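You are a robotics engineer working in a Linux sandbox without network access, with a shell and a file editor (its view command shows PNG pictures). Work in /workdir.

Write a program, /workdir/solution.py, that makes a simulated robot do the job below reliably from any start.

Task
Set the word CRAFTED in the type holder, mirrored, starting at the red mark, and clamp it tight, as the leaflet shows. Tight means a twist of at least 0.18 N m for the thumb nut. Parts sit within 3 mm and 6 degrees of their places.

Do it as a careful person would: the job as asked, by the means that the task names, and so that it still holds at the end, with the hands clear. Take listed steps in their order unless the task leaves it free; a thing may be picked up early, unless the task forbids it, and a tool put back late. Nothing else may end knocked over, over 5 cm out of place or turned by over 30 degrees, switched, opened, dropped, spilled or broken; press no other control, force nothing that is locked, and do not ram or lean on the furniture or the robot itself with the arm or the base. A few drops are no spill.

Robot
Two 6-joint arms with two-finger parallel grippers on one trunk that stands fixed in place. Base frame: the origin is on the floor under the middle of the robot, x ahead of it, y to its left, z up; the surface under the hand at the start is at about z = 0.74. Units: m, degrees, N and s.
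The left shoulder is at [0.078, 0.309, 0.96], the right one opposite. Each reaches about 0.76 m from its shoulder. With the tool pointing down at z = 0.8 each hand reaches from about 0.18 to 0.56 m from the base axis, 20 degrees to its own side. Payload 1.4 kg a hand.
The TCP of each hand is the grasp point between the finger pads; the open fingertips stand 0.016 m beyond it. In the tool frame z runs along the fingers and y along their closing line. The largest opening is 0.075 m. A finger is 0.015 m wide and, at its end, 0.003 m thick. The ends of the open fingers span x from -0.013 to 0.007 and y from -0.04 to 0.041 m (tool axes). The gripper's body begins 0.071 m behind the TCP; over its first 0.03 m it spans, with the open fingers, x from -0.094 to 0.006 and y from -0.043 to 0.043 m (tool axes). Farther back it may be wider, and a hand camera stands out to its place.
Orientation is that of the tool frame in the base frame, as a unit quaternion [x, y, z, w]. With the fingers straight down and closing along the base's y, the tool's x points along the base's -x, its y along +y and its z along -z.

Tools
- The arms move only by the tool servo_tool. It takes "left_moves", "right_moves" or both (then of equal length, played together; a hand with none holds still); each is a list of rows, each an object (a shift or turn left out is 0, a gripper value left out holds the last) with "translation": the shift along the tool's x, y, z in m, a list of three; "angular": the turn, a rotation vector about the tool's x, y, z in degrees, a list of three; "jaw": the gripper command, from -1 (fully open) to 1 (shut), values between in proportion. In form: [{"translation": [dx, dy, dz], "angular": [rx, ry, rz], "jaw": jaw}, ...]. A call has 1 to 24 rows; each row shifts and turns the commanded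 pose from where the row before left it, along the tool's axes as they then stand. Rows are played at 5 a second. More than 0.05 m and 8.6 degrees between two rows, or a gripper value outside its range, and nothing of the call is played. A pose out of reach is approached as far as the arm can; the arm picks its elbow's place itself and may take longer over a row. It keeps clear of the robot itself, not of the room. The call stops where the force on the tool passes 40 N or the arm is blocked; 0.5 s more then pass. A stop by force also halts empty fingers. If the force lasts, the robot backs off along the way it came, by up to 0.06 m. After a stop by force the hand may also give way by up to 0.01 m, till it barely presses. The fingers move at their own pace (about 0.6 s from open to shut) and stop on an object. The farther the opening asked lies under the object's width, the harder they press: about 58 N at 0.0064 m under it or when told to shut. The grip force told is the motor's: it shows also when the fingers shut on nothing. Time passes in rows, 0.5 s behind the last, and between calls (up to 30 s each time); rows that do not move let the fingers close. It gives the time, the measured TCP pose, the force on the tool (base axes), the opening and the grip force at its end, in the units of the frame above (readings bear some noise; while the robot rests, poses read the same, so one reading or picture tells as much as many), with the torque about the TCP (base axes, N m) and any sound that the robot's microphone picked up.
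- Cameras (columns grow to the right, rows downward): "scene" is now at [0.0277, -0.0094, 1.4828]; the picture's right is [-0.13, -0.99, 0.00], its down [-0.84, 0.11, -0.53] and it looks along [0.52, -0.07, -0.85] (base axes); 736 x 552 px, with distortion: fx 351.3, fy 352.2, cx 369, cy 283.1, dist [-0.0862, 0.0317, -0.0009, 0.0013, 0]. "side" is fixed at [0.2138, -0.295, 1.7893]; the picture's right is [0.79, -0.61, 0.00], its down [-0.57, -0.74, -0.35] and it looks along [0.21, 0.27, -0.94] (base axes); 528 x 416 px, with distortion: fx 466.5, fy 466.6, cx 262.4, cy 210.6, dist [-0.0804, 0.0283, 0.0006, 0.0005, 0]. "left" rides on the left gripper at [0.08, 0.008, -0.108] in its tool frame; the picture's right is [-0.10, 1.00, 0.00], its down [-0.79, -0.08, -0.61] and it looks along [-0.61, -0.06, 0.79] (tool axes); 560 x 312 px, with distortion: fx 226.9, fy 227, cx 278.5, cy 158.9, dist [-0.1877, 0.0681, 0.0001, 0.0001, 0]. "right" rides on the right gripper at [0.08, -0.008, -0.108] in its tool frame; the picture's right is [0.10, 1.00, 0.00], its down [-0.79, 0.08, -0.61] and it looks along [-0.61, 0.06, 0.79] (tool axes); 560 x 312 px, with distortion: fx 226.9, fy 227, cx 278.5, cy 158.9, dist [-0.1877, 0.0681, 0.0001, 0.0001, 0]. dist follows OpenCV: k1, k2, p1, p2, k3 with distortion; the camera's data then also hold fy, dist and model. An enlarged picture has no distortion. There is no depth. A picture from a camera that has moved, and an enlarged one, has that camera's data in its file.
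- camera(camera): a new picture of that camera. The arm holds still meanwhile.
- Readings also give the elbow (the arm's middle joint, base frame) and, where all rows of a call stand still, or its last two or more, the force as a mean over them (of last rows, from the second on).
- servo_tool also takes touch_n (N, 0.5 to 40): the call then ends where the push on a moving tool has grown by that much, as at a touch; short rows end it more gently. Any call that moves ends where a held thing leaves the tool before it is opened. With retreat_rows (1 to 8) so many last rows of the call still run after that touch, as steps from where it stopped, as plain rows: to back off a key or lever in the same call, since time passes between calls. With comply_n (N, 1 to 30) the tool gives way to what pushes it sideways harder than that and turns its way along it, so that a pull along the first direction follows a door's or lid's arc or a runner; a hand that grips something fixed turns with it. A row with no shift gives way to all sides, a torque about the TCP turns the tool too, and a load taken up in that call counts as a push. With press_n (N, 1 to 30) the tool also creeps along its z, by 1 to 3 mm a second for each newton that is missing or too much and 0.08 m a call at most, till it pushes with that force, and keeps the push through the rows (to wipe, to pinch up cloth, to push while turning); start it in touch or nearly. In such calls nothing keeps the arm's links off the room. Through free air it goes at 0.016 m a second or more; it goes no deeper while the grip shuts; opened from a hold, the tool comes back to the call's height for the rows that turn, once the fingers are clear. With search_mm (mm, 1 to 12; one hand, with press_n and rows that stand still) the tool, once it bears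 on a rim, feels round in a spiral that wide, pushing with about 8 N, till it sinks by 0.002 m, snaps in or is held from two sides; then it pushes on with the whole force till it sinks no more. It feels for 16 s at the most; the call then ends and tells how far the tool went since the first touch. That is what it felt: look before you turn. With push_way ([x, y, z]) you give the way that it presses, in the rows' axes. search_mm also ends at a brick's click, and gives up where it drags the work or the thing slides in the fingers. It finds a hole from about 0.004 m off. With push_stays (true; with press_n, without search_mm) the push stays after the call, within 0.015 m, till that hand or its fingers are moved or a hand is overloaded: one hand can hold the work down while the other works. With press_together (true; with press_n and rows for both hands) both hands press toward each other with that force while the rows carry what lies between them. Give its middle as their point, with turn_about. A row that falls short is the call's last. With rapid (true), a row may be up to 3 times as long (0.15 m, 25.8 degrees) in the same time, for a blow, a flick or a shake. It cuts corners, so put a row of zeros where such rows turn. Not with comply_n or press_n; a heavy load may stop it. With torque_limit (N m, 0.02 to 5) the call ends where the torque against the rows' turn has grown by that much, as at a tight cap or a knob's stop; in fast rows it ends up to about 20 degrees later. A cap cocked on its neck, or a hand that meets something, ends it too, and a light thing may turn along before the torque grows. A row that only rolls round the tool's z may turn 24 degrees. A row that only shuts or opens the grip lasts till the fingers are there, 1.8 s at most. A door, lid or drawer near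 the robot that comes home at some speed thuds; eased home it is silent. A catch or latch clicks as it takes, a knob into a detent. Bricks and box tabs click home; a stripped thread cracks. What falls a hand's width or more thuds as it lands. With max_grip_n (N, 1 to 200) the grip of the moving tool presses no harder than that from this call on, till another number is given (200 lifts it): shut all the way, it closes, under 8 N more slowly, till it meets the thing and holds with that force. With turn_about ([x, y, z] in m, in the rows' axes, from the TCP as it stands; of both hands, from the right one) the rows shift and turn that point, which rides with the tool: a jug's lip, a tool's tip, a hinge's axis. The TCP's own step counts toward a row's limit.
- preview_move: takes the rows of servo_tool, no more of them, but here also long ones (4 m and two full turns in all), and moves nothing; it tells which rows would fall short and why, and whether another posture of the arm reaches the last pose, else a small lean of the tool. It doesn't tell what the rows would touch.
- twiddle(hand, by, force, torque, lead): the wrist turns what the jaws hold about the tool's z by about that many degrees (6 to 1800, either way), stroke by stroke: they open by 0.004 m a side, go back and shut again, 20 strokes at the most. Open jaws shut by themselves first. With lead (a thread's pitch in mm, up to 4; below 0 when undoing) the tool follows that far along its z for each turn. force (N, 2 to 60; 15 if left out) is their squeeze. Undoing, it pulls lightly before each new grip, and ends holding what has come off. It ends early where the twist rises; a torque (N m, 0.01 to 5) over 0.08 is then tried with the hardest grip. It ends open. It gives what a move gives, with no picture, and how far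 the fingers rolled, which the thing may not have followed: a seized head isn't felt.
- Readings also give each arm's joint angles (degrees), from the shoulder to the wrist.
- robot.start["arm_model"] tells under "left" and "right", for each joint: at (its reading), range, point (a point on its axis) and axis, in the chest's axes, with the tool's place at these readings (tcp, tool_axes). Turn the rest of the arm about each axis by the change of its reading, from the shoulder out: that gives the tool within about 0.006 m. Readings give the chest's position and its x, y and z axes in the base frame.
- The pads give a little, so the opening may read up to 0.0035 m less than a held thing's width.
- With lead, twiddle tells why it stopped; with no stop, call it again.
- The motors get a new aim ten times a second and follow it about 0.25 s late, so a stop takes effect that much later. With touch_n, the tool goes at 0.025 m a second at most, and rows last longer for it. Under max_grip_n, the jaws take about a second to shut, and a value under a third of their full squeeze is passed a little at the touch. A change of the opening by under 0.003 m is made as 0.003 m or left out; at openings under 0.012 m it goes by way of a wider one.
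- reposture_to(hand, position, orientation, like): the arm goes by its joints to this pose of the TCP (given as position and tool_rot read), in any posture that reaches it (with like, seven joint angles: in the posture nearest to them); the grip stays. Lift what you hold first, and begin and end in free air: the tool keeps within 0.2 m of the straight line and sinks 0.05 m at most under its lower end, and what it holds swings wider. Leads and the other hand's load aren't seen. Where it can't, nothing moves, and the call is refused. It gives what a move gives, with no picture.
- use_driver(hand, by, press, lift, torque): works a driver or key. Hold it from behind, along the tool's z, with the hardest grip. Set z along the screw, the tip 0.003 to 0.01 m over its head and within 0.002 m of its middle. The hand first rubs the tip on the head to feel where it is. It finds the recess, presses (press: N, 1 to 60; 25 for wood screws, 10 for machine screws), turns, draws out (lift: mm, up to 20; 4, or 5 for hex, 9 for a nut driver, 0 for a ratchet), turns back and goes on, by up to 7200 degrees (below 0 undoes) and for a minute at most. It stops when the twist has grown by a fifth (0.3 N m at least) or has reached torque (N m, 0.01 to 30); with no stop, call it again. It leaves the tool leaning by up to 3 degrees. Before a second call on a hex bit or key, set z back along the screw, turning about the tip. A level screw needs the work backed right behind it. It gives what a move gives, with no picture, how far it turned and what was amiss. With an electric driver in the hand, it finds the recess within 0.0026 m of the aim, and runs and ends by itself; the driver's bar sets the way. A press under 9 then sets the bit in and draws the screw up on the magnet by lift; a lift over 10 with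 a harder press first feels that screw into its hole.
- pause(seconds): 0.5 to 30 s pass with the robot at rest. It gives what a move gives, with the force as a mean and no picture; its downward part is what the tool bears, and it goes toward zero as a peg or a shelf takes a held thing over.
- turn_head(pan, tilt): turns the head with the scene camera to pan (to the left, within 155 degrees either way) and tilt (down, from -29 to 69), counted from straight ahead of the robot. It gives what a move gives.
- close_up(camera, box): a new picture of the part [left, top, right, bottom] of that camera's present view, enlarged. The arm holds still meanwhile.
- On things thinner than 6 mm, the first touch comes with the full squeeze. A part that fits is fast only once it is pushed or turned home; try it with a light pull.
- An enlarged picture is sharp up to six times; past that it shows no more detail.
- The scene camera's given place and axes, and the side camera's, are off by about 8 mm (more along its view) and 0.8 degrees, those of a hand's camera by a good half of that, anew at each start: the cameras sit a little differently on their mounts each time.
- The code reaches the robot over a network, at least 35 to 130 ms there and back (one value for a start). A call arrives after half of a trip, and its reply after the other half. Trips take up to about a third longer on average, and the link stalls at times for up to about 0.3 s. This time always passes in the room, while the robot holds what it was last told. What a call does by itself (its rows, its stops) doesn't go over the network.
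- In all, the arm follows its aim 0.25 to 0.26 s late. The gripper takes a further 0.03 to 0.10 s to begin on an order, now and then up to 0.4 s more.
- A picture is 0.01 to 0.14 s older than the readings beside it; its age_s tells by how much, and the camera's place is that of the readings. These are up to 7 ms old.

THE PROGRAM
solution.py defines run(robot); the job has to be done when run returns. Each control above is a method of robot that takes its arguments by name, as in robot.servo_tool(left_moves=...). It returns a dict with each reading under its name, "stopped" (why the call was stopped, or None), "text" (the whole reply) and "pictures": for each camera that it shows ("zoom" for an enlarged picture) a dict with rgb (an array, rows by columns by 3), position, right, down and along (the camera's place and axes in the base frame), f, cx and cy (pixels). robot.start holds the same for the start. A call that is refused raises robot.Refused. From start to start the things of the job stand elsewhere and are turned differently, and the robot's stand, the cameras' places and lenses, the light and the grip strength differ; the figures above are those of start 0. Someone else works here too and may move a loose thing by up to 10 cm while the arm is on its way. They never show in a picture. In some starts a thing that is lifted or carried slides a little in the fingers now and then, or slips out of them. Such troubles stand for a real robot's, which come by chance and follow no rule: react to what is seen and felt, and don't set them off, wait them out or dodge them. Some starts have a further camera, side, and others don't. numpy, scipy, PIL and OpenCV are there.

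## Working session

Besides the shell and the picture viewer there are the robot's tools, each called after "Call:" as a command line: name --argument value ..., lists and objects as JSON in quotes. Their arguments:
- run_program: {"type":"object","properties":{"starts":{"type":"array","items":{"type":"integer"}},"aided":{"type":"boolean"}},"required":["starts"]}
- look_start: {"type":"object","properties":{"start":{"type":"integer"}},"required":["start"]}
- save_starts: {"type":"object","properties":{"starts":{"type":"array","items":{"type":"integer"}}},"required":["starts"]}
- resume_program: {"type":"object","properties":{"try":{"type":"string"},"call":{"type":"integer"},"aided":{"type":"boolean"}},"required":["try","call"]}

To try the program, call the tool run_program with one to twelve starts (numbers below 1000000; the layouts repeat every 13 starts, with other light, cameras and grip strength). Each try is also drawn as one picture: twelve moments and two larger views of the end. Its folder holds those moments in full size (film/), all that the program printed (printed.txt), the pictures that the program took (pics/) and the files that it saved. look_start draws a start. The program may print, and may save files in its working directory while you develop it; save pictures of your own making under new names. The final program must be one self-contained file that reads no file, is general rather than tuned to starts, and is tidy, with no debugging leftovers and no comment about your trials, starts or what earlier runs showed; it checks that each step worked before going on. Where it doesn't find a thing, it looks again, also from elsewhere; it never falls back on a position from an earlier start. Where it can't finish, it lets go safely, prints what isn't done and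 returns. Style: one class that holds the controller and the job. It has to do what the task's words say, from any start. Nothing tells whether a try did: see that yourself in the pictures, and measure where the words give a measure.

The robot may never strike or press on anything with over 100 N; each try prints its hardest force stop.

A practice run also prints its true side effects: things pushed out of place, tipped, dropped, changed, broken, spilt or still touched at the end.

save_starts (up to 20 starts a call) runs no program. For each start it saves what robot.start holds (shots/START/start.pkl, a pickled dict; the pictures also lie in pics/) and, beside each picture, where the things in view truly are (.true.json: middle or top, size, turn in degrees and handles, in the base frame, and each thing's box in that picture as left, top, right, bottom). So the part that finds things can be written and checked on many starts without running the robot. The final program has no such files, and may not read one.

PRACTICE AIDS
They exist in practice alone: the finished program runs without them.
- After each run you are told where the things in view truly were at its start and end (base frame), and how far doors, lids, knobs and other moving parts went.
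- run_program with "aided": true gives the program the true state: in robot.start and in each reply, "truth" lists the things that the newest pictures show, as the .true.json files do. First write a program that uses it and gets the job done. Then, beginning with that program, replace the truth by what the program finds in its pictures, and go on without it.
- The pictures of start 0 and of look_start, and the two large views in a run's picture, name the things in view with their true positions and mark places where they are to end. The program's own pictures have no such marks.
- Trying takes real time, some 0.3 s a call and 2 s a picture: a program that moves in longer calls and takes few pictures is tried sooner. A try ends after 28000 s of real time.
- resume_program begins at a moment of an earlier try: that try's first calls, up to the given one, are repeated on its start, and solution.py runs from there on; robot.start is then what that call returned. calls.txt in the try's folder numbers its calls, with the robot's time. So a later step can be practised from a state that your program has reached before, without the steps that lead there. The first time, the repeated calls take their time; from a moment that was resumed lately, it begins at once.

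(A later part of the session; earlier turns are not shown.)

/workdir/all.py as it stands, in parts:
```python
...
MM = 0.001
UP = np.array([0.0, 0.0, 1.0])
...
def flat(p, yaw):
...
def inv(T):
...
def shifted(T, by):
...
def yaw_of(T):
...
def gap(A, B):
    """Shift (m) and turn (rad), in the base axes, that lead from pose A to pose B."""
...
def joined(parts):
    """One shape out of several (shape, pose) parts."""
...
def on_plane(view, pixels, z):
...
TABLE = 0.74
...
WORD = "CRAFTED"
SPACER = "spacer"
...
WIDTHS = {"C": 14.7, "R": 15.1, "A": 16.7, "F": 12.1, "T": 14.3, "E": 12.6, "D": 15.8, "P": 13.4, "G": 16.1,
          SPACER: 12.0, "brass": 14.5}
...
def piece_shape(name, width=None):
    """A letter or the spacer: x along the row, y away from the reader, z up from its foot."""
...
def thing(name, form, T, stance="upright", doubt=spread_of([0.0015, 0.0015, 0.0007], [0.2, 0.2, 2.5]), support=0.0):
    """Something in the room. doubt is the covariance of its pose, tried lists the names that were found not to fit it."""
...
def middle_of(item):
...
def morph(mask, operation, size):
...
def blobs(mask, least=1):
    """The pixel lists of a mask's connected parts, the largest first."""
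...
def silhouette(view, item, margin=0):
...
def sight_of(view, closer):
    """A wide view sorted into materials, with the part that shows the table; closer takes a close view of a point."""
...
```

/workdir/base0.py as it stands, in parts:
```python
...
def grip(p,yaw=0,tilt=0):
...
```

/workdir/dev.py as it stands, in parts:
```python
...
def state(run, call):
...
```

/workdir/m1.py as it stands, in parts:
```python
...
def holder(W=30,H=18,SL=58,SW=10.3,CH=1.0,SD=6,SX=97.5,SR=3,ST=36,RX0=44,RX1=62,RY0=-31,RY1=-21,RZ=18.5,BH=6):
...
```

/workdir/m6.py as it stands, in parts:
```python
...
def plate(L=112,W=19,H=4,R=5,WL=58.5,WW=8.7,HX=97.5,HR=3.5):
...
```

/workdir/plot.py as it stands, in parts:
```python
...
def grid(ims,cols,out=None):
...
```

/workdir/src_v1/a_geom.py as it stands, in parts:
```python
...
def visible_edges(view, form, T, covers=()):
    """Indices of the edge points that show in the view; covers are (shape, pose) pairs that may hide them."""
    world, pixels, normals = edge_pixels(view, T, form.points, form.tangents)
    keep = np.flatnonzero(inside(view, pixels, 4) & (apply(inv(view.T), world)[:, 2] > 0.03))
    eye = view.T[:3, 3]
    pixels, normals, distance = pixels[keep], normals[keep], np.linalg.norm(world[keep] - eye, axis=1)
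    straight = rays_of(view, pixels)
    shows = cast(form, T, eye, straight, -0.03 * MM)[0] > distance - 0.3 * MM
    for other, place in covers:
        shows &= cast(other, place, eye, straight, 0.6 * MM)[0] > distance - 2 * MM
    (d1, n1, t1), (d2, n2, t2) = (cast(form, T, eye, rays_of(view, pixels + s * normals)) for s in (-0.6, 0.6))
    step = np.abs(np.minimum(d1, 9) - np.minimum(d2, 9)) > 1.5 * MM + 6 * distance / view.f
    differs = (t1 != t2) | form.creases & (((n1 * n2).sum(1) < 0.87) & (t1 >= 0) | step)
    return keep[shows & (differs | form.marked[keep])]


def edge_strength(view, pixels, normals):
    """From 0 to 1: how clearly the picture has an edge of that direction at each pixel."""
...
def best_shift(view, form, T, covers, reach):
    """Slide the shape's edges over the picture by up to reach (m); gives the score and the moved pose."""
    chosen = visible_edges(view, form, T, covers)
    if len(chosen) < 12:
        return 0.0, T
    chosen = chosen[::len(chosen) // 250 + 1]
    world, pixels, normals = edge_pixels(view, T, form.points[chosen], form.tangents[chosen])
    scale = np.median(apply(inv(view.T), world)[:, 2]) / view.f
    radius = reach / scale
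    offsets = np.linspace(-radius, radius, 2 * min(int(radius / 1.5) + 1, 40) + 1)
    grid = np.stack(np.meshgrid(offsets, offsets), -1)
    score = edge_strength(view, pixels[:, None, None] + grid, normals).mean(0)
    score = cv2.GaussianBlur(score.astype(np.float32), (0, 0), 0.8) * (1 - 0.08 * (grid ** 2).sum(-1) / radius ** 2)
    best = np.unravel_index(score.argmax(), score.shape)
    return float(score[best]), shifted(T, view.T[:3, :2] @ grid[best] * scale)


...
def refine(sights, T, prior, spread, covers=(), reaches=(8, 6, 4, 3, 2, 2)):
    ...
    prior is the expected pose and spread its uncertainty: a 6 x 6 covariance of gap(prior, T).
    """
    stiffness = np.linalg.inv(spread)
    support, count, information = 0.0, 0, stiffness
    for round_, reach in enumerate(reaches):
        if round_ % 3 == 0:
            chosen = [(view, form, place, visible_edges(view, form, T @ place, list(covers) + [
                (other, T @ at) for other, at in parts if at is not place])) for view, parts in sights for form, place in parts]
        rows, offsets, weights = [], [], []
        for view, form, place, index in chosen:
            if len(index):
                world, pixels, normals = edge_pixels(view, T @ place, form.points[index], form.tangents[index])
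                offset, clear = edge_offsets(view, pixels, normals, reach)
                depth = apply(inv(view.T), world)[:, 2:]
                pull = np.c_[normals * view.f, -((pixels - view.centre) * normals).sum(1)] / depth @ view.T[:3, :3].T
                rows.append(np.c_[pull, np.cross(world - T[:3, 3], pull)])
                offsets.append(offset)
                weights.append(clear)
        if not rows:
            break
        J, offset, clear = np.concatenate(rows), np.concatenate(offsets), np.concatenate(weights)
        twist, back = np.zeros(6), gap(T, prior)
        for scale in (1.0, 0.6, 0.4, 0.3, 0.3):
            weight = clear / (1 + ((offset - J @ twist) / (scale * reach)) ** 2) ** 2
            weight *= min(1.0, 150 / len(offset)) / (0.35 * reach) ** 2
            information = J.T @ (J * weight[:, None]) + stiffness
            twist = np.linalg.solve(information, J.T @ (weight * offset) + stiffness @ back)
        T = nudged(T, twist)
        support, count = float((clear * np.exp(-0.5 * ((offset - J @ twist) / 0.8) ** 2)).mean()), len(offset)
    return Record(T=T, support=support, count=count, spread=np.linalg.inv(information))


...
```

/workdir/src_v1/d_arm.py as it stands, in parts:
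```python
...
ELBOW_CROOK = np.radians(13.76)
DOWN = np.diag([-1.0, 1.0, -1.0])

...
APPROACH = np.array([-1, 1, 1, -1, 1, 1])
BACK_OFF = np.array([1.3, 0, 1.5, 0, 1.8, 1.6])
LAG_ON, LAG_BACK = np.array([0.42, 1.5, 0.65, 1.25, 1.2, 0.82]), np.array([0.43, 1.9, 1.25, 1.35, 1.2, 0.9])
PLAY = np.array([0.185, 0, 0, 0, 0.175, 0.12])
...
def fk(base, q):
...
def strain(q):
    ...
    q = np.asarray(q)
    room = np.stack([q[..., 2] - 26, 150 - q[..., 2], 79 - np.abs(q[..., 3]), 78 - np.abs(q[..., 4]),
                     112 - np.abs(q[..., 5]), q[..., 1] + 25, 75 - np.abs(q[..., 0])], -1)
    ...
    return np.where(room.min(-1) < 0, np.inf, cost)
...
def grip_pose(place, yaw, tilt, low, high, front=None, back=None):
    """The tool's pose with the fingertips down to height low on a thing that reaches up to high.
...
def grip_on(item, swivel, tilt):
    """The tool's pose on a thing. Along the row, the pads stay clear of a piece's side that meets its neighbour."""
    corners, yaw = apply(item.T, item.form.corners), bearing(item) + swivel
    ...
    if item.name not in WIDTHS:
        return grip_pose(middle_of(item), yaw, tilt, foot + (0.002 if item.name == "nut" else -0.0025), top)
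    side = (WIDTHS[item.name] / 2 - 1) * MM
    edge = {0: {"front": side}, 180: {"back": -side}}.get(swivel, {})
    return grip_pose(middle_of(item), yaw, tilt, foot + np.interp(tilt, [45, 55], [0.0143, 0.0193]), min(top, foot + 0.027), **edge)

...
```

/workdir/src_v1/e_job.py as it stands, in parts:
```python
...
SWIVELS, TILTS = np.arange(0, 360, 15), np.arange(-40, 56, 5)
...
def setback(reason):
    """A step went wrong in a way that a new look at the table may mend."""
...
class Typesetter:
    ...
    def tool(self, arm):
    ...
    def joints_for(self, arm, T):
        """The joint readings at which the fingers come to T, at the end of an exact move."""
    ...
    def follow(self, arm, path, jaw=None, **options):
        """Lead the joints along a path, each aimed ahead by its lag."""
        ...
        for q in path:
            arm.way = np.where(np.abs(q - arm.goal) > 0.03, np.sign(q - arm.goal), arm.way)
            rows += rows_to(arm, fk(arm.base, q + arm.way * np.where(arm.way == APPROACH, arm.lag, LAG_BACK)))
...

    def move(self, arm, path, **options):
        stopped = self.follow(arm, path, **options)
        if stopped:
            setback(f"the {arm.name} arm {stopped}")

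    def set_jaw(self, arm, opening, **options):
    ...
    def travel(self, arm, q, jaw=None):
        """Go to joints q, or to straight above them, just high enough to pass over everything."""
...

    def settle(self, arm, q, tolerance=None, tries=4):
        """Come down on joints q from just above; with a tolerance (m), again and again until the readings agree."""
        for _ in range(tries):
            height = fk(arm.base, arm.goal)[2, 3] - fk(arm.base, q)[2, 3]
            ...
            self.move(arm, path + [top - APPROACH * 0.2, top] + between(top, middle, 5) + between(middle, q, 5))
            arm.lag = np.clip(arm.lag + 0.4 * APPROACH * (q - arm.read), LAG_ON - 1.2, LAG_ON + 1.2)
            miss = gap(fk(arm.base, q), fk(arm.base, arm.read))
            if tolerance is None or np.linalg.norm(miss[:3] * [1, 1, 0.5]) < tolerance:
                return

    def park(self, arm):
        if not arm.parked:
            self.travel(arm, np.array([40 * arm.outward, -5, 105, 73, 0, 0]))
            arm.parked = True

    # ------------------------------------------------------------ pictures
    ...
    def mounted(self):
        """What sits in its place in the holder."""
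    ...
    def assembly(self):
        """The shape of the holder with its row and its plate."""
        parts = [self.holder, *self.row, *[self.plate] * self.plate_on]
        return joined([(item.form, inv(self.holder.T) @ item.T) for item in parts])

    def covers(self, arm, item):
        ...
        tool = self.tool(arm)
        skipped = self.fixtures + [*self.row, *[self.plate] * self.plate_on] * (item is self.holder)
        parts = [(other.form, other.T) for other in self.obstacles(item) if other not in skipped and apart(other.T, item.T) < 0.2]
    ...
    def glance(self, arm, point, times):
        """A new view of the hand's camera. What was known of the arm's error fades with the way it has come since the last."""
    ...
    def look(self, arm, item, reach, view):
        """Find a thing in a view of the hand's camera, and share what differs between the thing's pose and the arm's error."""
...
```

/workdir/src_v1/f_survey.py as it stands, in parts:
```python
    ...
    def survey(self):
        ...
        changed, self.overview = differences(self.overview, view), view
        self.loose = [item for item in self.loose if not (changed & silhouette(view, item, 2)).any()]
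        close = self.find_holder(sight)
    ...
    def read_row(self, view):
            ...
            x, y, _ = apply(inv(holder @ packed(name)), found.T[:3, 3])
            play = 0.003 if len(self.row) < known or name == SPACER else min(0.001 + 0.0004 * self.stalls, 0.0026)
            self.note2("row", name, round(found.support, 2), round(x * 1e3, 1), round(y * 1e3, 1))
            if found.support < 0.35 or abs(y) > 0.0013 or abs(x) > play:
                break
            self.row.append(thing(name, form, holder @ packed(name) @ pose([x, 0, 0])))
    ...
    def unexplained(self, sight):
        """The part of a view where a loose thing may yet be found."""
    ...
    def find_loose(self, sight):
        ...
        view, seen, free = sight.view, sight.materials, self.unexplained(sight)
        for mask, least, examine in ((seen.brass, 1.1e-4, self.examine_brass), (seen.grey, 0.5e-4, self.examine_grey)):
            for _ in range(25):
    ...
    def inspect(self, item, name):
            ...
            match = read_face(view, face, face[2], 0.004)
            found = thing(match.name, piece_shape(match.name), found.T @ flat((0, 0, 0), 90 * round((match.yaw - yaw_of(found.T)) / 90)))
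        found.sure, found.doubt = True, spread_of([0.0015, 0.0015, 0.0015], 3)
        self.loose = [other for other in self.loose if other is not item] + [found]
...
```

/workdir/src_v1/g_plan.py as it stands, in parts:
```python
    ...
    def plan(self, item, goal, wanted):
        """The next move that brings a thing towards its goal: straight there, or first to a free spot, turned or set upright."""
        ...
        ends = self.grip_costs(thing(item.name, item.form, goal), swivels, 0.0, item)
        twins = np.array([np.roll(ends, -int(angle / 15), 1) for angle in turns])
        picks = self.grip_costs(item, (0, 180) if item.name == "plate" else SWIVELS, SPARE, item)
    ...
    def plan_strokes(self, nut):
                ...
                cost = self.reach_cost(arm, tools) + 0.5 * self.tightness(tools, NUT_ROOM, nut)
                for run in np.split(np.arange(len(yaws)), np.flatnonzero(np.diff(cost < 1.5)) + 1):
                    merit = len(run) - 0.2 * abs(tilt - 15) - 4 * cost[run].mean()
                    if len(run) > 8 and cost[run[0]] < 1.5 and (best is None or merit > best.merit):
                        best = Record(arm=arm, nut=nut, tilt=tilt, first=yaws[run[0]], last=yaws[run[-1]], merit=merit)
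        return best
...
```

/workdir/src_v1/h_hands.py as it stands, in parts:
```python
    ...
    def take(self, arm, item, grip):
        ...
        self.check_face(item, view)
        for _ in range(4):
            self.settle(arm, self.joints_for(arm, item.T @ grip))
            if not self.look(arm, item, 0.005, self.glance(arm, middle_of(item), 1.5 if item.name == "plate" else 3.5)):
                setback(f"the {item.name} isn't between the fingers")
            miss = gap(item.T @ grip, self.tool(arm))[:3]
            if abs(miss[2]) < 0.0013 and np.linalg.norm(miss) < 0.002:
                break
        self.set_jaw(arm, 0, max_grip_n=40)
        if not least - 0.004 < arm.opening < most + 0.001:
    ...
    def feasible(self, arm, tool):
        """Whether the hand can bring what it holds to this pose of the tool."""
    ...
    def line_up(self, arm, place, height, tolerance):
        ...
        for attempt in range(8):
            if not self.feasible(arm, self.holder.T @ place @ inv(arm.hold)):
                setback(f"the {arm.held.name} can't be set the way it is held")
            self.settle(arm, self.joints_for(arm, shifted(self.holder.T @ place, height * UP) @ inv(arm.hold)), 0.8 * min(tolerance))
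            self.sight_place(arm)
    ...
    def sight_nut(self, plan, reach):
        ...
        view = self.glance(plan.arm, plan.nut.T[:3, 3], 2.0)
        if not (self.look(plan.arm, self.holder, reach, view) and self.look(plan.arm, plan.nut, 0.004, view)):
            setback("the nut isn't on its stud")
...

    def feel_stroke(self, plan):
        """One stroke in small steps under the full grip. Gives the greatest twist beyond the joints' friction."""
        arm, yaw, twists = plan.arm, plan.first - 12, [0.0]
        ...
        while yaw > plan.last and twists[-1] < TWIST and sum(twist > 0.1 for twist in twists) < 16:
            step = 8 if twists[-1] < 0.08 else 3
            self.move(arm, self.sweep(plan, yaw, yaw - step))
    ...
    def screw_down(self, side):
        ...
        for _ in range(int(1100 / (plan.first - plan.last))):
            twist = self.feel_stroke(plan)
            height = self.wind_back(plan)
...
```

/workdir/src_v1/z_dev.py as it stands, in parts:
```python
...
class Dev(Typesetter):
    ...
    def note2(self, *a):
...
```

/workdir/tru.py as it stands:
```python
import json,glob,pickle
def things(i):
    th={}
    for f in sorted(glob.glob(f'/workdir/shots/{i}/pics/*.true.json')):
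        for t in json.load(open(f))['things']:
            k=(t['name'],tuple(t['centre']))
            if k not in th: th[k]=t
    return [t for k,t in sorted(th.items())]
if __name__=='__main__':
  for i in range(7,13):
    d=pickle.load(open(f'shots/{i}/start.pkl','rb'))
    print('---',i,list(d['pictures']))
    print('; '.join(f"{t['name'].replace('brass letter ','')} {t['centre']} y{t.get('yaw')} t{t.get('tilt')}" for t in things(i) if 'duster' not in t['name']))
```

View /workdir/pics/m.png

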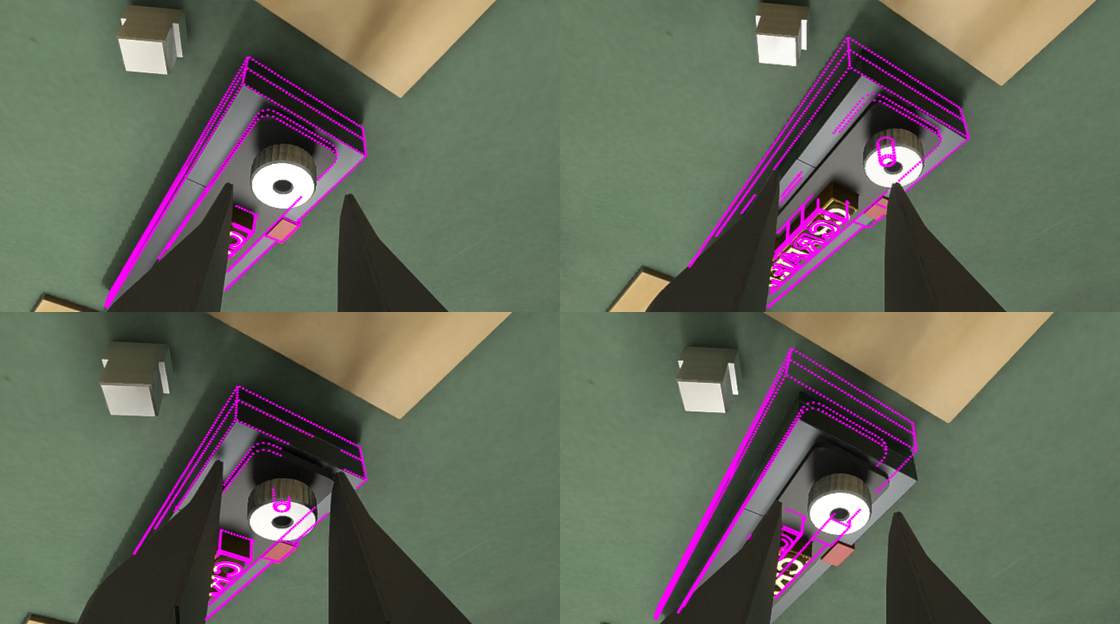

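```bash
cd /workdir && python3 - <<'E'
def sub(f,a,b,n=1):
    s=open('src/'+f).read(); assert s.count(a)>=1,(f,a); open('src/'+f,'w').write(s.replace(a,b) if n==0 else s.replace(a,b,n))
open('ed.py','w').write('''def sub(f,a,b):
    s=open('/workdir/src/'+f).read(); assert s.count(a)==1,(f,s.count(a),a); open('/workdir/src/'+f,'w').write(s.replace(a,b))
''')
sub('a_geom.py','''    return keep[shows & (differs | form.marked[keep])]
''','''    shows &= differs | form.marked[keep]
    return keep[shows][np.sort(np.unique(np.round(pixels[shows] / 2) @ [1, 4096], return_index=True)[1])]


def balance(normals):
    """Weights of edge points that keep one direction from outvoting the others."""
    weights = 1 / (((normals @ normals[::len(normals) // 100 + 1].T) ** 8).mean(1) + 0.1)
    return weights / weights.sum()
''')
sub('a_geom.py','''    score = edge_strength(view, pixels[:, None, None] + grid, normals).mean(0)
''','''    score = np.tensordot(balance(normals), edge_strength(view, pixels[:, None, None] + grid, normals), 1)
''')
sub('a_geom.py','''        rows, offsets, weights = [], [], []
''','''        rows, offsets, weights, directions = [], [], [], []
''')
sub('a_geom.py','''                weights.append(clear)
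''','''                weights.append(clear)
                directions.append(normals)
''')
sub('a_geom.py','''        J, offset, clear = np.concatenate(rows), np.concatenate(offsets), np.concatenate(weights)
''','''        J, offset, clear, normals = map(np.concatenate, (rows, offsets, weights, directions))
''')
sub('a_geom.py','''float((clear * np.exp(-0.5 * ((offset - J @ twist) / 0.8) ** 2)).mean()), len(offset)''','''float(clear * np.exp(-0.5 * ((offset - J @ twist) / 0.8) ** 2) @ balance(normals)), len(offset)''')
E
python3 t10.py
```

```text
547 0.69 958 [-0.0054  0.0052 -0.0004  0.0039  0.0276  0.0154] 0.7
554 0.45 1146 [-0.0152 -0.0132 -0.0011 -0.009  -0.0047  0.0043] 8.0
564 0.68 696 [ 0.0039  0.0136  0.014   0.0287 -0.0432  0.0133] 0.6
571 0.73 868 [-0.0096  0.0123  0.001   0.0094 -0.0167  0.0381] 2.6
```

```bash
cd /workdir && python3 - <<'E'
from ed import sub
# ---- assembly with nuts
sub('e_job.py','''        """The shape of the holder with its row and its plate."""
        parts = [self.holder, *self.row, *[self.plate] * self.plate_on]
        return joined([(item.form, inv(self.holder.T) @ item.T) for item in parts])''','''        """The shape of the holder with all that sits in it."""
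        return joined([(item.form, inv(self.holder.T) @ item.T) for item in [self.holder, *self.mounted()]])''')
sub('e_job.py','''        skipped = self.fixtures + [*self.row, *[self.plate] * self.plate_on] * (item is self.holder)''','''        skipped = self.fixtures + self.mounted() * (item is self.holder)''')
# ---- command in step with the robot
sub('e_job.py','''    def move(self, arm, path, **options):
        stopped = self.follow(arm, path, **options)
        if stopped:
            setback(f"the {arm.name} arm {stopped}")
''','''    def aim_afresh(self, arm, q):
        """Set the robot's command outright to joints q nearby; rows only change it, and it is altered where they fall short."""
        T = fk(arm.base, q)
        self.call("reposture_to", hand=arm.name, position=T[:3, 3].tolist(), orientation=Rotation.from_matrix(T[:3, :3]).as_quat().tolist(),
                  like=self.reply[arm.name + "_joint angles"])
        arm.goal, arm.aim, arm.way = q, T, np.zeros(6)

    def move(self, arm, path, **options):
        stopped = self.follow(arm, path, **options)
        if np.abs(arm.read - arm.goal).max() > 6:
            self.aim_afresh(arm, arm.read)
            stopped = "didn't follow"
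        if stopped:
            setback(f"the {arm.name} arm {stopped}")
''')
sub('e_job.py','''            self.travel(arm, np.array([40 * arm.outward, -5, 105, 73, 0, 0]))
''','''            self.travel(arm, np.array([40 * arm.outward, -5, 105, 73, 0, 0]))
            self.aim_afresh(arm, arm.goal)
''')
sub('e_job.py','''            arm.way = np.where(np.abs(q - arm.goal) > 0.03,''','''            q = np.clip(q, *JOINT_RANGE)
            arm.way = np.where(np.abs(q - arm.goal) > 0.03,''')
sub('d_arm.py','''DOWN = np.diag''','''JOINT_RANGE = np.array([(-100, -60, 20, -85, -84, -116), (100, 100, 165, 85, 84, 116)])
DOWN = np.diag''')
sub('d_arm.py','''np.array([0.42, 1.5, 0.65, 1.25, 1.2, 0.82])''','''np.array([0.37, 1.6, 0.3, 1.1, 1.0, 0.7])''')
sub('d_arm.py','''q[..., 2] - 26,''','''q[..., 2] - 25,''')
sub('e_job.py','''    def settle(self, arm, q, tolerance=None, tries=4):
        """Come down on joints q from just above; with a tolerance (m), again and again until the readings agree."""
        for _ in range(tries):''','''    def settle(self, arm, q, across=0.004, along=0.004):
        """Come down on joints q from just above, and again while the readings are off by too much across or along the way."""
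        for attempt in range(6):''')
sub('e_job.py','''arm.lag + 0.4 * APPROACH * (q - arm.read), LAG_ON - 1.2, LAG_ON + 1.2)
            miss = gap(fk(arm.base, q), fk(arm.base, arm.read))
            if tolerance is None or np.linalg.norm(miss[:3] * [1, 1, 0.5]) < tolerance:
                return''','''arm.lag + 0.33 * APPROACH * (q - arm.read), LAG_ON - 1.2, LAG_ON + 1.2)
            miss = gap(fk(arm.base, q), fk(arm.base, arm.read)) / (1 + 0.1 * attempt)
            if np.linalg.norm(miss[:2]) < across and abs(miss[2]) < along:
                return''')
sub('h_hands.py','''@ inv(arm.hold)), 0.8 * min(tolerance))''','''@ inv(arm.hold)), min(tolerance), 0.002)''')
sub('h_hands.py','''            if not self.feasible(arm, self.holder.T @ place @ inv(arm.hold)):''','''            if not self.feasible(arm, shifted(self.holder.T @ place, 0.003 * UP) @ inv(arm.hold)):''')
sub('h_hands.py','''        for _ in range(4):
            self.settle(arm, self.joints_for(arm, item.T @ grip))
            if not self.look(arm, item, 0.005, self.glance(arm, middle_of(item), 1.5 if item.name == "plate" else 3.5)):
                setback(f"the {item.name} isn't between the fingers")
            miss = gap(item.T @ grip, self.tool(arm))[:3]
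            if abs(miss[2]) < 0.0013 and np.linalg.norm(miss) < 0.002:
                break
''','''        for attempt in range(6):
            self.settle(arm, self.joints_for(arm, item.T @ grip), 0.0018, 0.0013)
            if not self.look(arm, item, 0.005, self.glance(arm, middle_of(item), 1.5 if item.name == "plate" else 3.5)):
                setback(f"the {item.name} isn't between the fingers")
            miss = gap(item.T @ grip, self.tool(arm))[:3] / (1 + 0.12 * attempt)
            self.note2("take", item.name, (miss * 1e3).round(1))
            if abs(miss[2]) < 0.0013 and np.linalg.norm(miss[:2]) < 0.002:
                break
        else:
            setback(f"the fingers don't get to the {item.name}")
''')
# ---- grips
sub('d_arm.py','''        return grip_pose(middle_of(item), yaw, tilt, foot + (0.002 if item.name == "nut" else -0.0025), top)
    side = (WIDTHS[item.name] / 2 - 1) * MM
    edge = {0: {"front": side}, 180: {"back": -side}}.get(swivel, {})
    return grip_pose(middle_of(item), yaw, tilt, foot + np.interp(tilt, [45, 55], [0.0143, 0.0193]),''','''        return grip_pose(middle_of(item), yaw, tilt, max(foot + (0.0025 if item.name == "nut" else -0.0025), TABLE + 0.0008), top)
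    side = (WIDTHS[item.name] / 2 - 1) * MM
    edge = {"front": 0.0055} if tilt > STRETCHED else {0: {"front": side}, 180: {"back": -side}}.get(swivel, {})
    return grip_pose(middle_of(item), yaw, tilt, foot + np.interp(tilt, [STRETCHED, 55], [0.0148, 0.0193]),''')
sub('d_arm.py','''DOWN = np.diag''','''STRETCHED = 45
DOWN = np.diag''')
sub('d_arm.py','''    """The tool's pose on a thing. Along the row, the pads stay clear of a piece's side that meets its neighbour."""''','''    """The tool's pose on a thing. The pads stay clear of a piece's side that meets its neighbour; far away, the tips alone take it."""''')
sub('g_plan.py','''        twins = np.array(''','''        ends[..., TILTS > STRETCHED] = np.inf
        twins = np.array(''')
# ---- strokes
sub('g_plan.py','''                for run in np.split(np.arange(len(yaws)), np.flatnonzero(np.diff(cost < 1.5)) + 1):
                    merit = len(run) - 0.2 * abs(tilt - 15) - 4 * cost[run].mean()
                    if len(run) > 8 and cost[run[0]] < 1.5 and (best is None or merit > best.merit):
                        best = Record(arm=arm, nut=nut, tilt=tilt, first=yaws[run[0]], last=yaws[run[-1]], merit=merit)''','''                for limit in (0.2, 0.5, 1, 2):
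                    for run in np.split(np.arange(len(yaws)), np.flatnonzero(np.diff(cost < limit)) + 1):
                        merit = len(run) - 0.2 * abs(tilt - 15) - 20 * limit
                        if len(run) > 8 and cost[run[0]] < limit and (best is None or merit > best.merit):
                            best = Record(arm=arm, nut=nut, tilt=tilt, first=yaws[run[0]], last=yaws[run[-1]], merit=merit)''')
sub('h_hands.py','''        if not (self.look(plan.arm, self.holder, reach, view) and self.look(plan.arm, plan.nut, 0.004, view)):''','''        if not (self.look(plan.arm, self.holder, reach, view) and self.look(plan.arm, plan.nut, 0.003, view)):''')
sub('h_hands.py','''    def feel_stroke(self, plan):
        """One stroke in small steps under the full grip. Gives the greatest twist beyond the joints' friction."""''','''    def feel_stroke(self, plan, stride):
        """One stroke under the full grip, in steps that get small as it resists. Gives the greatest twist beyond the joints' friction."""''')
sub('h_hands.py','''            step = 8 if twists[-1] < 0.08 else 3''','''            step = stride if twists[-1] < 0.08 else 3''')
sub('h_hands.py','''            twist = self.feel_stroke(plan)''','''            twist = self.feel_stroke(plan, 3 if side in self.tight else 7)''')
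# ---- survey
sub('f_survey.py','''        self.loose = [item for item in self.loose if not (changed & silhouette(view, item, 2)).any()]''','''        self.loose = [item for item in self.loose if item.support > 0.5 and not (changed & silhouette(view, item, 2)).any()]''')
sub('f_survey.py','''            play = 0.003 if len(self.row) < known or name == SPACER else min(0.001 + 0.0004 * self.stalls, 0.0026)
            self.note2("row", name, round(found.support, 2), round(x * 1e3, 1), round(y * 1e3, 1))
            if found.support < 0.35 or abs(y) > 0.0013 or abs(x) > play:
                break''','''            play = 0.003 if len(self.row) < known or name == SPACER else min(0.0016 + 0.0004 * (self.stalls - (name == WORD[-1])), 0.0026)
            self.note2("row", name, round(found.support, 2), round(x * 1e3, 1), round(y * 1e3, 1))
            if name == SPACER and (found.support < 0.5 or any(item.name == SPACER and item.sure for item in self.loose)):
                break
            if found.support < 0.35 or abs(y) > 0.0013 or abs(x) > play:
                break''')
sub('f_survey.py','''        for mask, least, examine in ((seen.brass, 1.1e-4, self.examine_brass), (seen.grey, 0.5e-4, self.examine_grey)):''','''        bare = ~np.any([silhouette(view, item, 4) for item in [self.holder, *self.boards]], 0)
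        for mask, least, examine in ((seen.brass | seen.wood & bare, 1e-4, self.examine_brass), (seen.grey, 0.5e-4, self.examine_grey)):''')
sub('f_survey.py','''            found = thing(match.name, piece_shape(match.name), found.T @ flat((0, 0, 0), 90 * round((match.yaw - yaw_of(found.T)) / 90)))
''','''            found.name, found.form = match.name, piece_shape(match.name)
            found.T = found.T @ flat((0, 0, 0), 90 * round((match.yaw - yaw_of(found.T)) / 90))
''')
E
cat > t3.py <<'E'
from dev import *
ims=[]
for run,call in (('021_start0',180),('021_start0',261),('021_start2',10),('021_start0',11)):
    J=state(run,call); v=J.overview; s=sight_of(v,None); m=s.materials
    J.loose=[]; free=J.unexplained(s)
    bare = ~np.any([silhouette(v, item, 4) for item in [J.holder, *J.boards]], 0)
    for nm,mask in(('brass',m.brass|m.wood&bare),('grey',m.grey)):
      print(call,nm,[(tuple(b.mean(0).round().astype(int).tolist()),round(len(b)*(np.linalg.norm(on_plane(v,b.mean(0),TABLE+0.018)-v.T[:3,3])/v.f)**2*1e4,2)) for b in blobs(morph(mask&free,cv2.MORPH_OPEN,2),4)])
    a=v.rgb[:,:,::-1].copy(); b=a*0.3; b[(m.brass|m.wood&bare)&free]=(0,255,255); b[m.grey&free]=(255,0,255); b[~free]*=0.4
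    ims+=[a[130:420].astype(np.uint8),b[130:420].astype(np.uint8)]
grid(ims,2,'pics/m.png')
E
python3 t3.py | sed 's/np.float64//g'; python3 t10.py >/dev/null;  python3 t3.py >/dev/null
```

```text
180 brass [((247, 313), (4.73)), ((284, 258), (5.04)), ((304, 367), (3.75)), ((312, 250), (4.5)), ((287, 237), (4.55)), ((281, 280), (3.62))]
180 grey [((518, 328), (6.31)), ((529, 272), (4.37)), ((544, 212), (3.04))]
261 brass [((247, 313), (4.92)), ((284, 258), (5.13)), ((348, 352), (3.58)), ((287, 237), (4.6)), ((281, 280), (3.99))]
261 grey [((518, 328), (6.27)), ((529, 272), (4.37)), ((544, 212), (2.98))]
10 brass [((259, 314), (8.16)), ((240, 268), (5.66)), ((213, 266), (5.52)), ((233, 290), (4.69)), ((249, 206), (5.99)), ((276, 246), (4.6)), ((307, 249), (4.27)), ((215, 280), (4.32)), ((285, 274), (3.87)), ((209, 260), (0.38))]
10 grey [((382, 303), (5.49)), ((479, 270), (4.13)), ((410, 247), (3.12))]
11 brass [((361, 315), (5.42)), ((247, 312), (4.92)), ((284, 257), (5.22)), ((283, 217), (5.56)), ((255, 242), (5.03)), ((287, 236), (4.69)), ((309, 214), (4.96)), ((312, 249), (4.1)), ((281, 279), (3.75)), ((309, 243), (0.22))]
11 grey [((518, 328), (6.23)), ((529, 271), (4.37)), ((544, 211), (3.32))]
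```

View /workdir/pics/m.png

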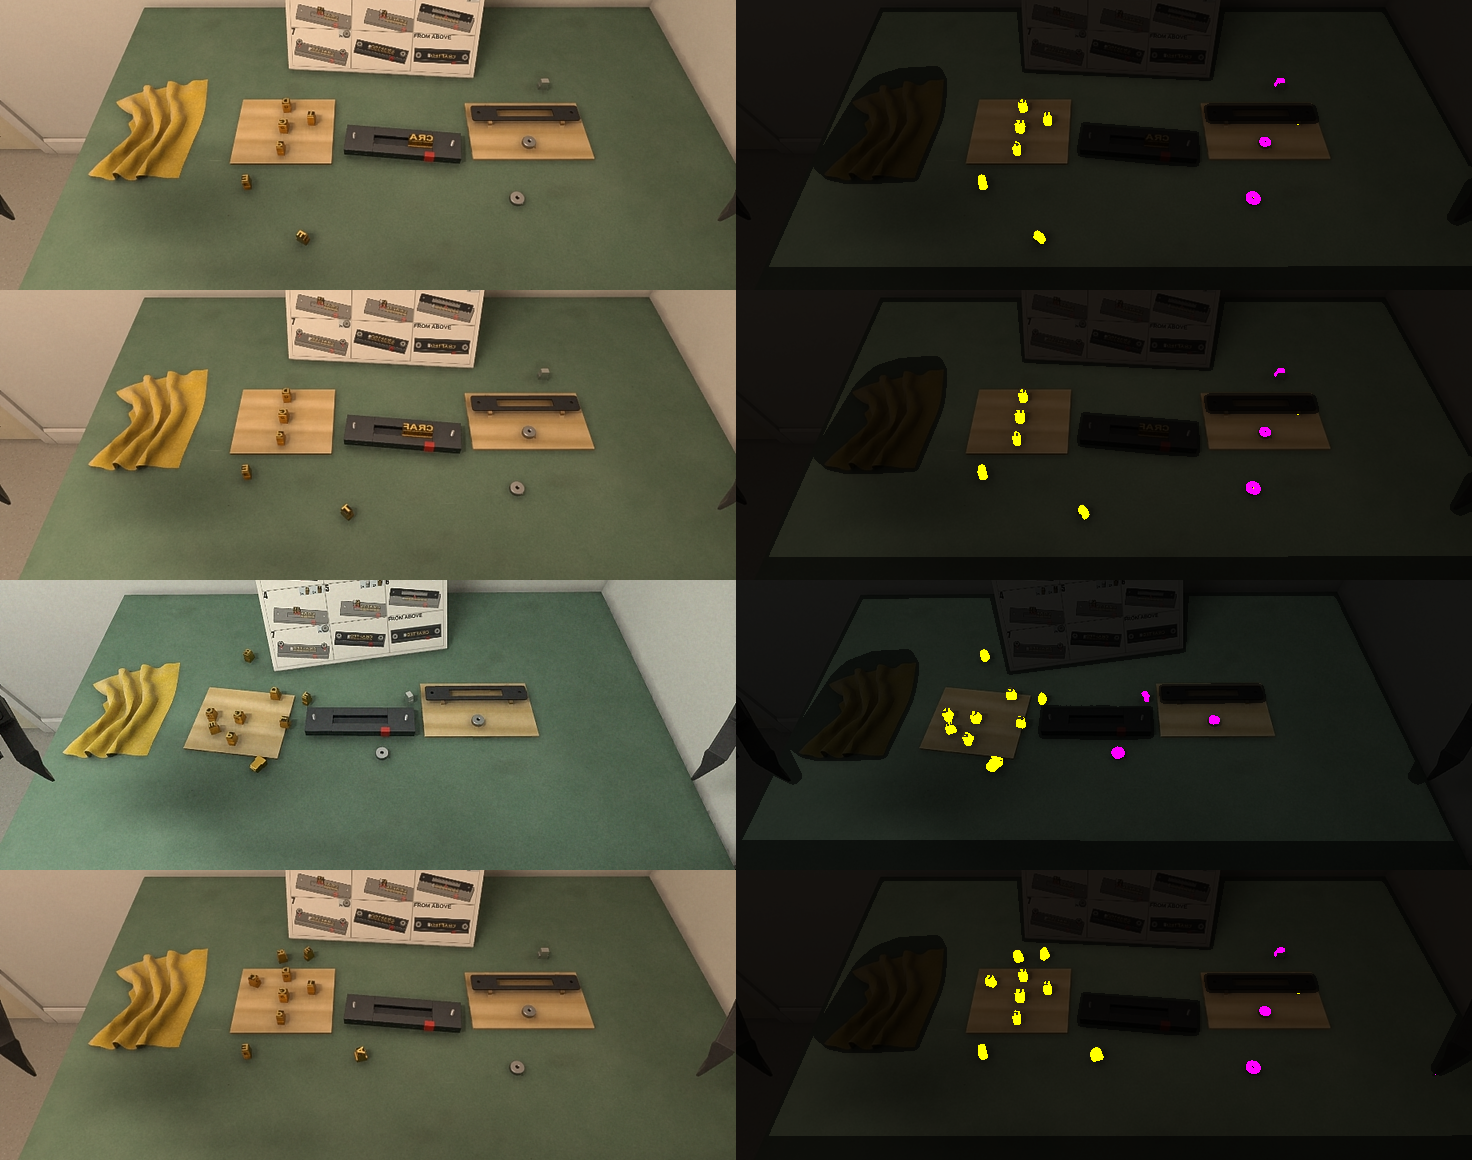

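```bash
cd /workdir && (python3 t_survey.py 0 3 5 6 7 > a.txt 2>&1 & python3 t_survey.py 8 9 10 11 12 > b.txt 2>&1; wait; cat a.txt b.txt | sed 's/np.float64//g'); (python3 t_plan.py 0 3 5 6 7 > a.txt 2>&1 & python3 t_plan.py 8 9 10 11 12 > b.txt 2>&1; wait; cat a.txt b.txt)
```

```text
0 6 4.2 [  9. -10.] ['l', 'd', 'b', 'b'] holder(-1,0,1,y-0) plate(-0,-1,0,y0) A(-1,0,-0,y-0,s0.95) G(-1,0,-0,y0,s0.97) E(-1,1,-0,y-0,s1.00) C(-1,0,-0,y-1,s0.81) R(-1,1,-0,y-1,s0.99) D(-1,0,-0,y-0,s1.01) T(-1,0,-0,y1,s0.83) F(-1,0,-0,y-0,s0.90) P(-1,0,-0,y0,s0.88) nut(-1,-1,0,s0.69) nut(-0,-1,1,s0.74) spacer(-0,-1,1,y1,s0.75)
3 7 4.6 [-7. 14.] ['l', 'd', 'b', 'b'] holder(-1,0,1,y-0) plate(-0,-1,0,y-0) brass!c(-2,-0,1,front,t98,93/2.0,s0.81) A(-1,1,-0,y0,s0.97) G!d(-49,10,-0,y-98,s0.99) E(-2,1,-0,y0,s0.92) F(-1,0,-0,y1,s0.84) R(-1,-0,-0,y-0,s1.01) T(-1,0,-0,y1,s0.76) D(-2,0,-0,y-0,s0.94) P(-1,1,-0,y1,s0.89) nut(-1,-1,0,s0.70) spacer(-1,0,0,y-1,s0.74) nut(-0,-1,0,s0.78)
5 7 4.9 [6. 8.] ['l', 'd', 'b', 'b'] holder(-1,0,1,y1) plate(1,0,-0,y1) brass!e(-6,0,1,side,t90,134/-5.0,s0.70) A(-3,0,-0,y1,s0.98) D(-3,2,-0,y0,s1.04) G(-4,1,-0,y0,s1.01) C(-5,2,-0,y1,s0.85) R(-5,2,-0,y0,s1.03) F(-4,2,-0,y-0,s0.92) P(-4,2,-0,y1,s0.90) T(-3,1,-0,y-0,s0.74) nut(-1,-0,0,s0.59) nut(1,-1,1,s0.74) spacer(4,-2,1,y0,s0.73)
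6 7 5.5 [-4.  1.] ['l', 'd', 'b', 'b'] holder(-1,0,1,y-0) plate(-2,-0,-0,y0) brass!t(-1,1,0,side,t90,-108/-155.0,s0.78) G(-1,1,-0,y-0,s0.97) R(-1,1,-0,y0,s1.01) A(-2,-0,-0,y0,s0.92) E(-1,1,-0,y0,s0.92) D(-1,1,-0,y-0,s1.03) P(-1,1,-0,y-0,s0.88) C(-1,1,-0,y0,s0.93) F(-1,0,-0,y-0,s0.86) nut(-2,0,0,s0.58) nut(-2,-0,0,s0.76) spacer(-2,0,1,y0,s0.80)
7 7 5.2 [-5.  5.] ['l', 'd', 'b', 'b'] holder(-1,0,1,y-0) plate(-3,-1,0,y0) brass!t(-0,0,1,front,t98,-85/-174.0,s0.73) G(-1,1,-0,y-0,s0.97) A(-0,1,-0,y-1,s0.92) R(0,0,-0,y-0,s1.01) E(0,0,-0,y-0,s0.91) C(0,0,-0,y-0,s0.84) D(-1,-0,-0,y0,s1.04) P(-1,1,-0,y-0,s0.89) F(-1,-1,-0,y0,s0.88) nut(-2,0,0,s0.74) nut(-2,-1,0,s0.76) spacer(-2,-1,1,y1,s0.71)
8 6 4.6 [ 5. 13.] ['l', 'd', 'b', 'b'] holder(-1,0,1,y-0) plate(-2,-1,0,y-0) A(-0,1,-0,y-1,s0.96) brass!r(1,-0,-1,side,t90,6/-173.0,s0.75) G(0,0,-0,y-1,s0.96) E(1,2,-0,y-0,s1.04) D(0,-0,-0,y-1,s1.06) P(1,1,-0,y-1,s0.89) T(0,0,-0,y-1,s0.86) C(1,1,-0,y-0,s0.84) F(-0,-0,-0,y-1,s0.91) nut(-3,1,0,s0.59) nut(-3,-1,1,s0.74) spacer(-2,0,1,y-0,s0.71)
9 7 4.9 [14.  4.] ['l', 'd', 'b', 'b'] holder(-1,0,1,y-0) plate(-3,-1,0,y-1) brass!a(1,2,0,front,t98,-167/103.0,s0.56) E(1,3,-0,y-1,s1.02) G(1,1,-0,y-1,s0.99) R(1,0,-0,y0,s0.91) C(2,1,-0,y-0,s0.91) D(1,0,-0,y-1,s1.00) P(1,1,-0,y-1,s0.87) T(0,0,-0,y-1,s0.81) F(-1,-1,-0,y-0,s0.91) nut(-2,1,0,s0.55) spacer(-3,-1,1,y-1,s0.78) nut(-2,-1,1,s0.76)
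10 6 6.4 [10. -5.] ['l', 'd', 'b', 'b'] holder(-1,-0,1,y1) plate(5,1,-0,y1) G(-8,1,-0,y1,s1.00) brass!r(-21,1,6,head,t98,164/-80.0,s0.69) A(-6,-1,-0,y1,s0.99) F(-2,2,-0,y1,s0.90) T(-6,2,-0,y1,s0.76) E(-10,-0,-0,y2,s1.03) P(-8,0,-0,y2,s0.92) C(-10,1,-0,y0,s0.92) D(-7,4,-0,y2,s1.05) nut(-0,-3,0,s0.57) nut(5,-2,1,s0.70) spacer(1,3,1,y1,s0.74)
11 8 5.9 [ -0. -11.] ['l', 'd', 'b', 'b'] holder(-1,-0,1,y-0) plate(-3,2,-0,y-0) brass!c(1,4,0,side,t90,62/80.0,s0.78) G(-0,2,-0,y-1,s0.99) E(-1,2,-0,y0,s0.96) F(-1,0,-0,y-0,s0.90) D(1,3,-0,y0,s1.01) A(-1,1,-0,y0,s0.93) P(-1,1,-0,y0,s0.89) R(1,3,-0,y1,s0.94) T(-0,1,-0,y0,s0.81) nut(-2,-0,0,s0.67) nut(-2,1,0,s0.77) spacer(-1,2,1,y2,s0.73)
12 8 5.7 [-9.  1.] ['l', 'd', 'b', 'b'] holder(-1,0,1,y-0) plate(-2,-1,-0,y-0) R(2,-1,-0,y-0,s1.02) E(2,1,-0,y-0,s1.02) C(1,1,-0,y-0,s0.90) G!p(53,3,-0,y176,s0.99) D(1,-1,-0,y-0,s1.04) P(0,1,-0,y-1,s0.89) A(-0,0,-0,y-0,s0.96) T(0,0,-0,y-0,s0.79) F(0,-0,-0,y-1,s0.87) nut(-3,-0,-4,s0.39) nut(-3,-0,0,s0.76) spacer(-1,1,1,y0,s0.70)
0 2 C:lt40e103/45 R>ls-180t30/30e46c2 R:rt15e61/73 A:lt35e104/47 F>ls-90t35/35e47c3 F:rt15e101/65 T>ls-90t15/15e55c2 T:rt5e58/46 E:lt30e119/53 D:lt30e45/55 spacer:rt30e48/70 plate:rt15e52/66 nut:rt20e124/49 [l t20 170] nut:rt15e92/81 [r t15 180]
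3 3 C_front>ls-180t15/15e71c6 C_front>ls0t-40/45e101c4 C:rt20e91/71 R>ls-120t55/55e29c11 R:rt15e121/69 A:rt5e91/67 F:rt35e53/73 T:rt20e49/53 E:rt30e57/70 D>ls0t30/30e46c2 D:rt-5e83/40 spacer:rt10e105/55 plate:rt40e44/74 nut:rt15e85/50 [r t15 170] nut:rt15e79/69 [r t15 180]
5 3 C>ls180t15/15e57c2 C:rt15e128/77 R>ls180t30/30e46c2 R:rt15e133/76 A:rt15e97/74 F>ls0t25/25e48c2 F:rt15e113/71 T:lt45e78/42 E_side>ls180t50/-35e143c4 E>rs-90t15/15e60c2 E>rs-90t15/15e54c2 E:rt15e132/67 D>rs0t45/45e36c4 D:rt10e88/59 spacer>rs-90t50/50e49c5 spacer:rt15e64/62 plate:rt20e50/75 nut:rt15e107/50 [r t20 160] nut:rt15e89/80 [r t15 180]
6 3 C>ls180t15/15e56c2 C:rt15e59/63 R>ls90t35/35e57c3 R:rt-0e111/41 A>ls-90t15/15e92c2 A:rt15e93/57 F>ls75t45/45e46c6 F>ls90t15/15e125c2 F:rt15e87/52 T_side>ls0t15/15e51c5 T_side>rs-180t45/-35e104c5 T:rt15e135/49 E:lt40e130/46 D>ls-90t55/55e52c5 D:rt20e121/47 spacer:rt40e49/68 plate:rt20e43/60 nut:rt25e93/51 [l t30 130] nut:rt15e89/66 [r t15 180]
7 3 C>ls90t15/15e78c2 C:rt15e101/64 R>ls90t35/35e55c3 R:rt15e115/61 A:rt30e48/70 F>ls-180t45/45e48c3 F:rt15e136/55 T_front>ls-15t25/25e54c9 T_front>rs-180t50/-35e138c5 T:rt15e136/51 E>ls-180t15/15e91c2 E:rt20e113/54 D>ls-180t50/50e49c3 D:rt20e107/50 spacer:rt35e50/65 plate:rt20e44/61 nut:rt25e113/51 [l t35 140] nut:rt15e89/67 [r t15 180]
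8 3 C:lt40e111/47 R_side>ls0t30/30e48c6 R_side>rs-180t50/-35e130c4 R:rt25e91/47 A:lt35e115/47 F>ls90t20/20e48c3 F:lt-15e62/48 T:lt25e51/40 E:lt30e140/51 D:lt25e69/48 spacer:lt40e51/61 plate:rt30e48/46 nut:lt15e50/52 [l t15 170] nut:rt15e91/50 [r t15 180]
9 2 C>ls-180t15/15e70c2 C:rt15e86/34 R:lt35e97/48 A_front>rs-180t50/-35e68c5 A:rt25e112/43 F:lt35e48/54 T>ls-180t15/15e62c2 T:lt25e125/46 E:lt25e124/50 D:lt25e40/52 spacer:rt45e141/54 plate:rt30e55/48 nut:lt15e73/52 [l t15 180] nut:rt15e94/51 [r t15 180]
10 5 C>ls180t15/15e64c2 C:rt15e115/86 R_head>ls90t30/30e50c6 R_head>ls90t15/15e122c5 R_head>rs-90t15/15e127c5 R_head>ls90t15/15e122c5 A:rt5e55/83 F:rt20e55/74 T:lt45e89/45 E:rt45e45/89 D>ls-90t50/50e48c3 D:rt20e121/81 spacer:rt25e47/82 plate:rt25e48/86 nut:rt15e123/64 [r t15 180] nut:rt15e85/85 [r t15 180]
11 3 C_side>ls0t20/20e69c5 C_side>ls0t-40/45e88c4 C:rt15e137/75 R:lt30e86/45 A:rt35e55/82 F:lt35e50/67 T>ls180t15/15e63c2 T:rt15e103/67 E:lt20e93/52 D>ls-180t40/40e46c3 D:rt15e110/62 spacer:lt30e48/76 plate:rt15e47/70 nut:rt15e115/48 [l t15 180] nut:rt15e91/77 [r t15 180]
12 2 C>ls0t15/15e63c2 C:rt15e68/67 R:lt45e54/42 A>ls-180t15/15e62c2 A:rt15e101/61 F>rs105t45/45e47c6 F:rt15e99/58 T>ls-90t15/15e55c2 T:rt15e123/55 E:lt35e87/46 D:lt40e38/57 spacer:rt20e111/50 plate:rt25e48/68 nut:rt20e108/48 [l t30 140] nut:rt15e88/70 [r t15 180]
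```

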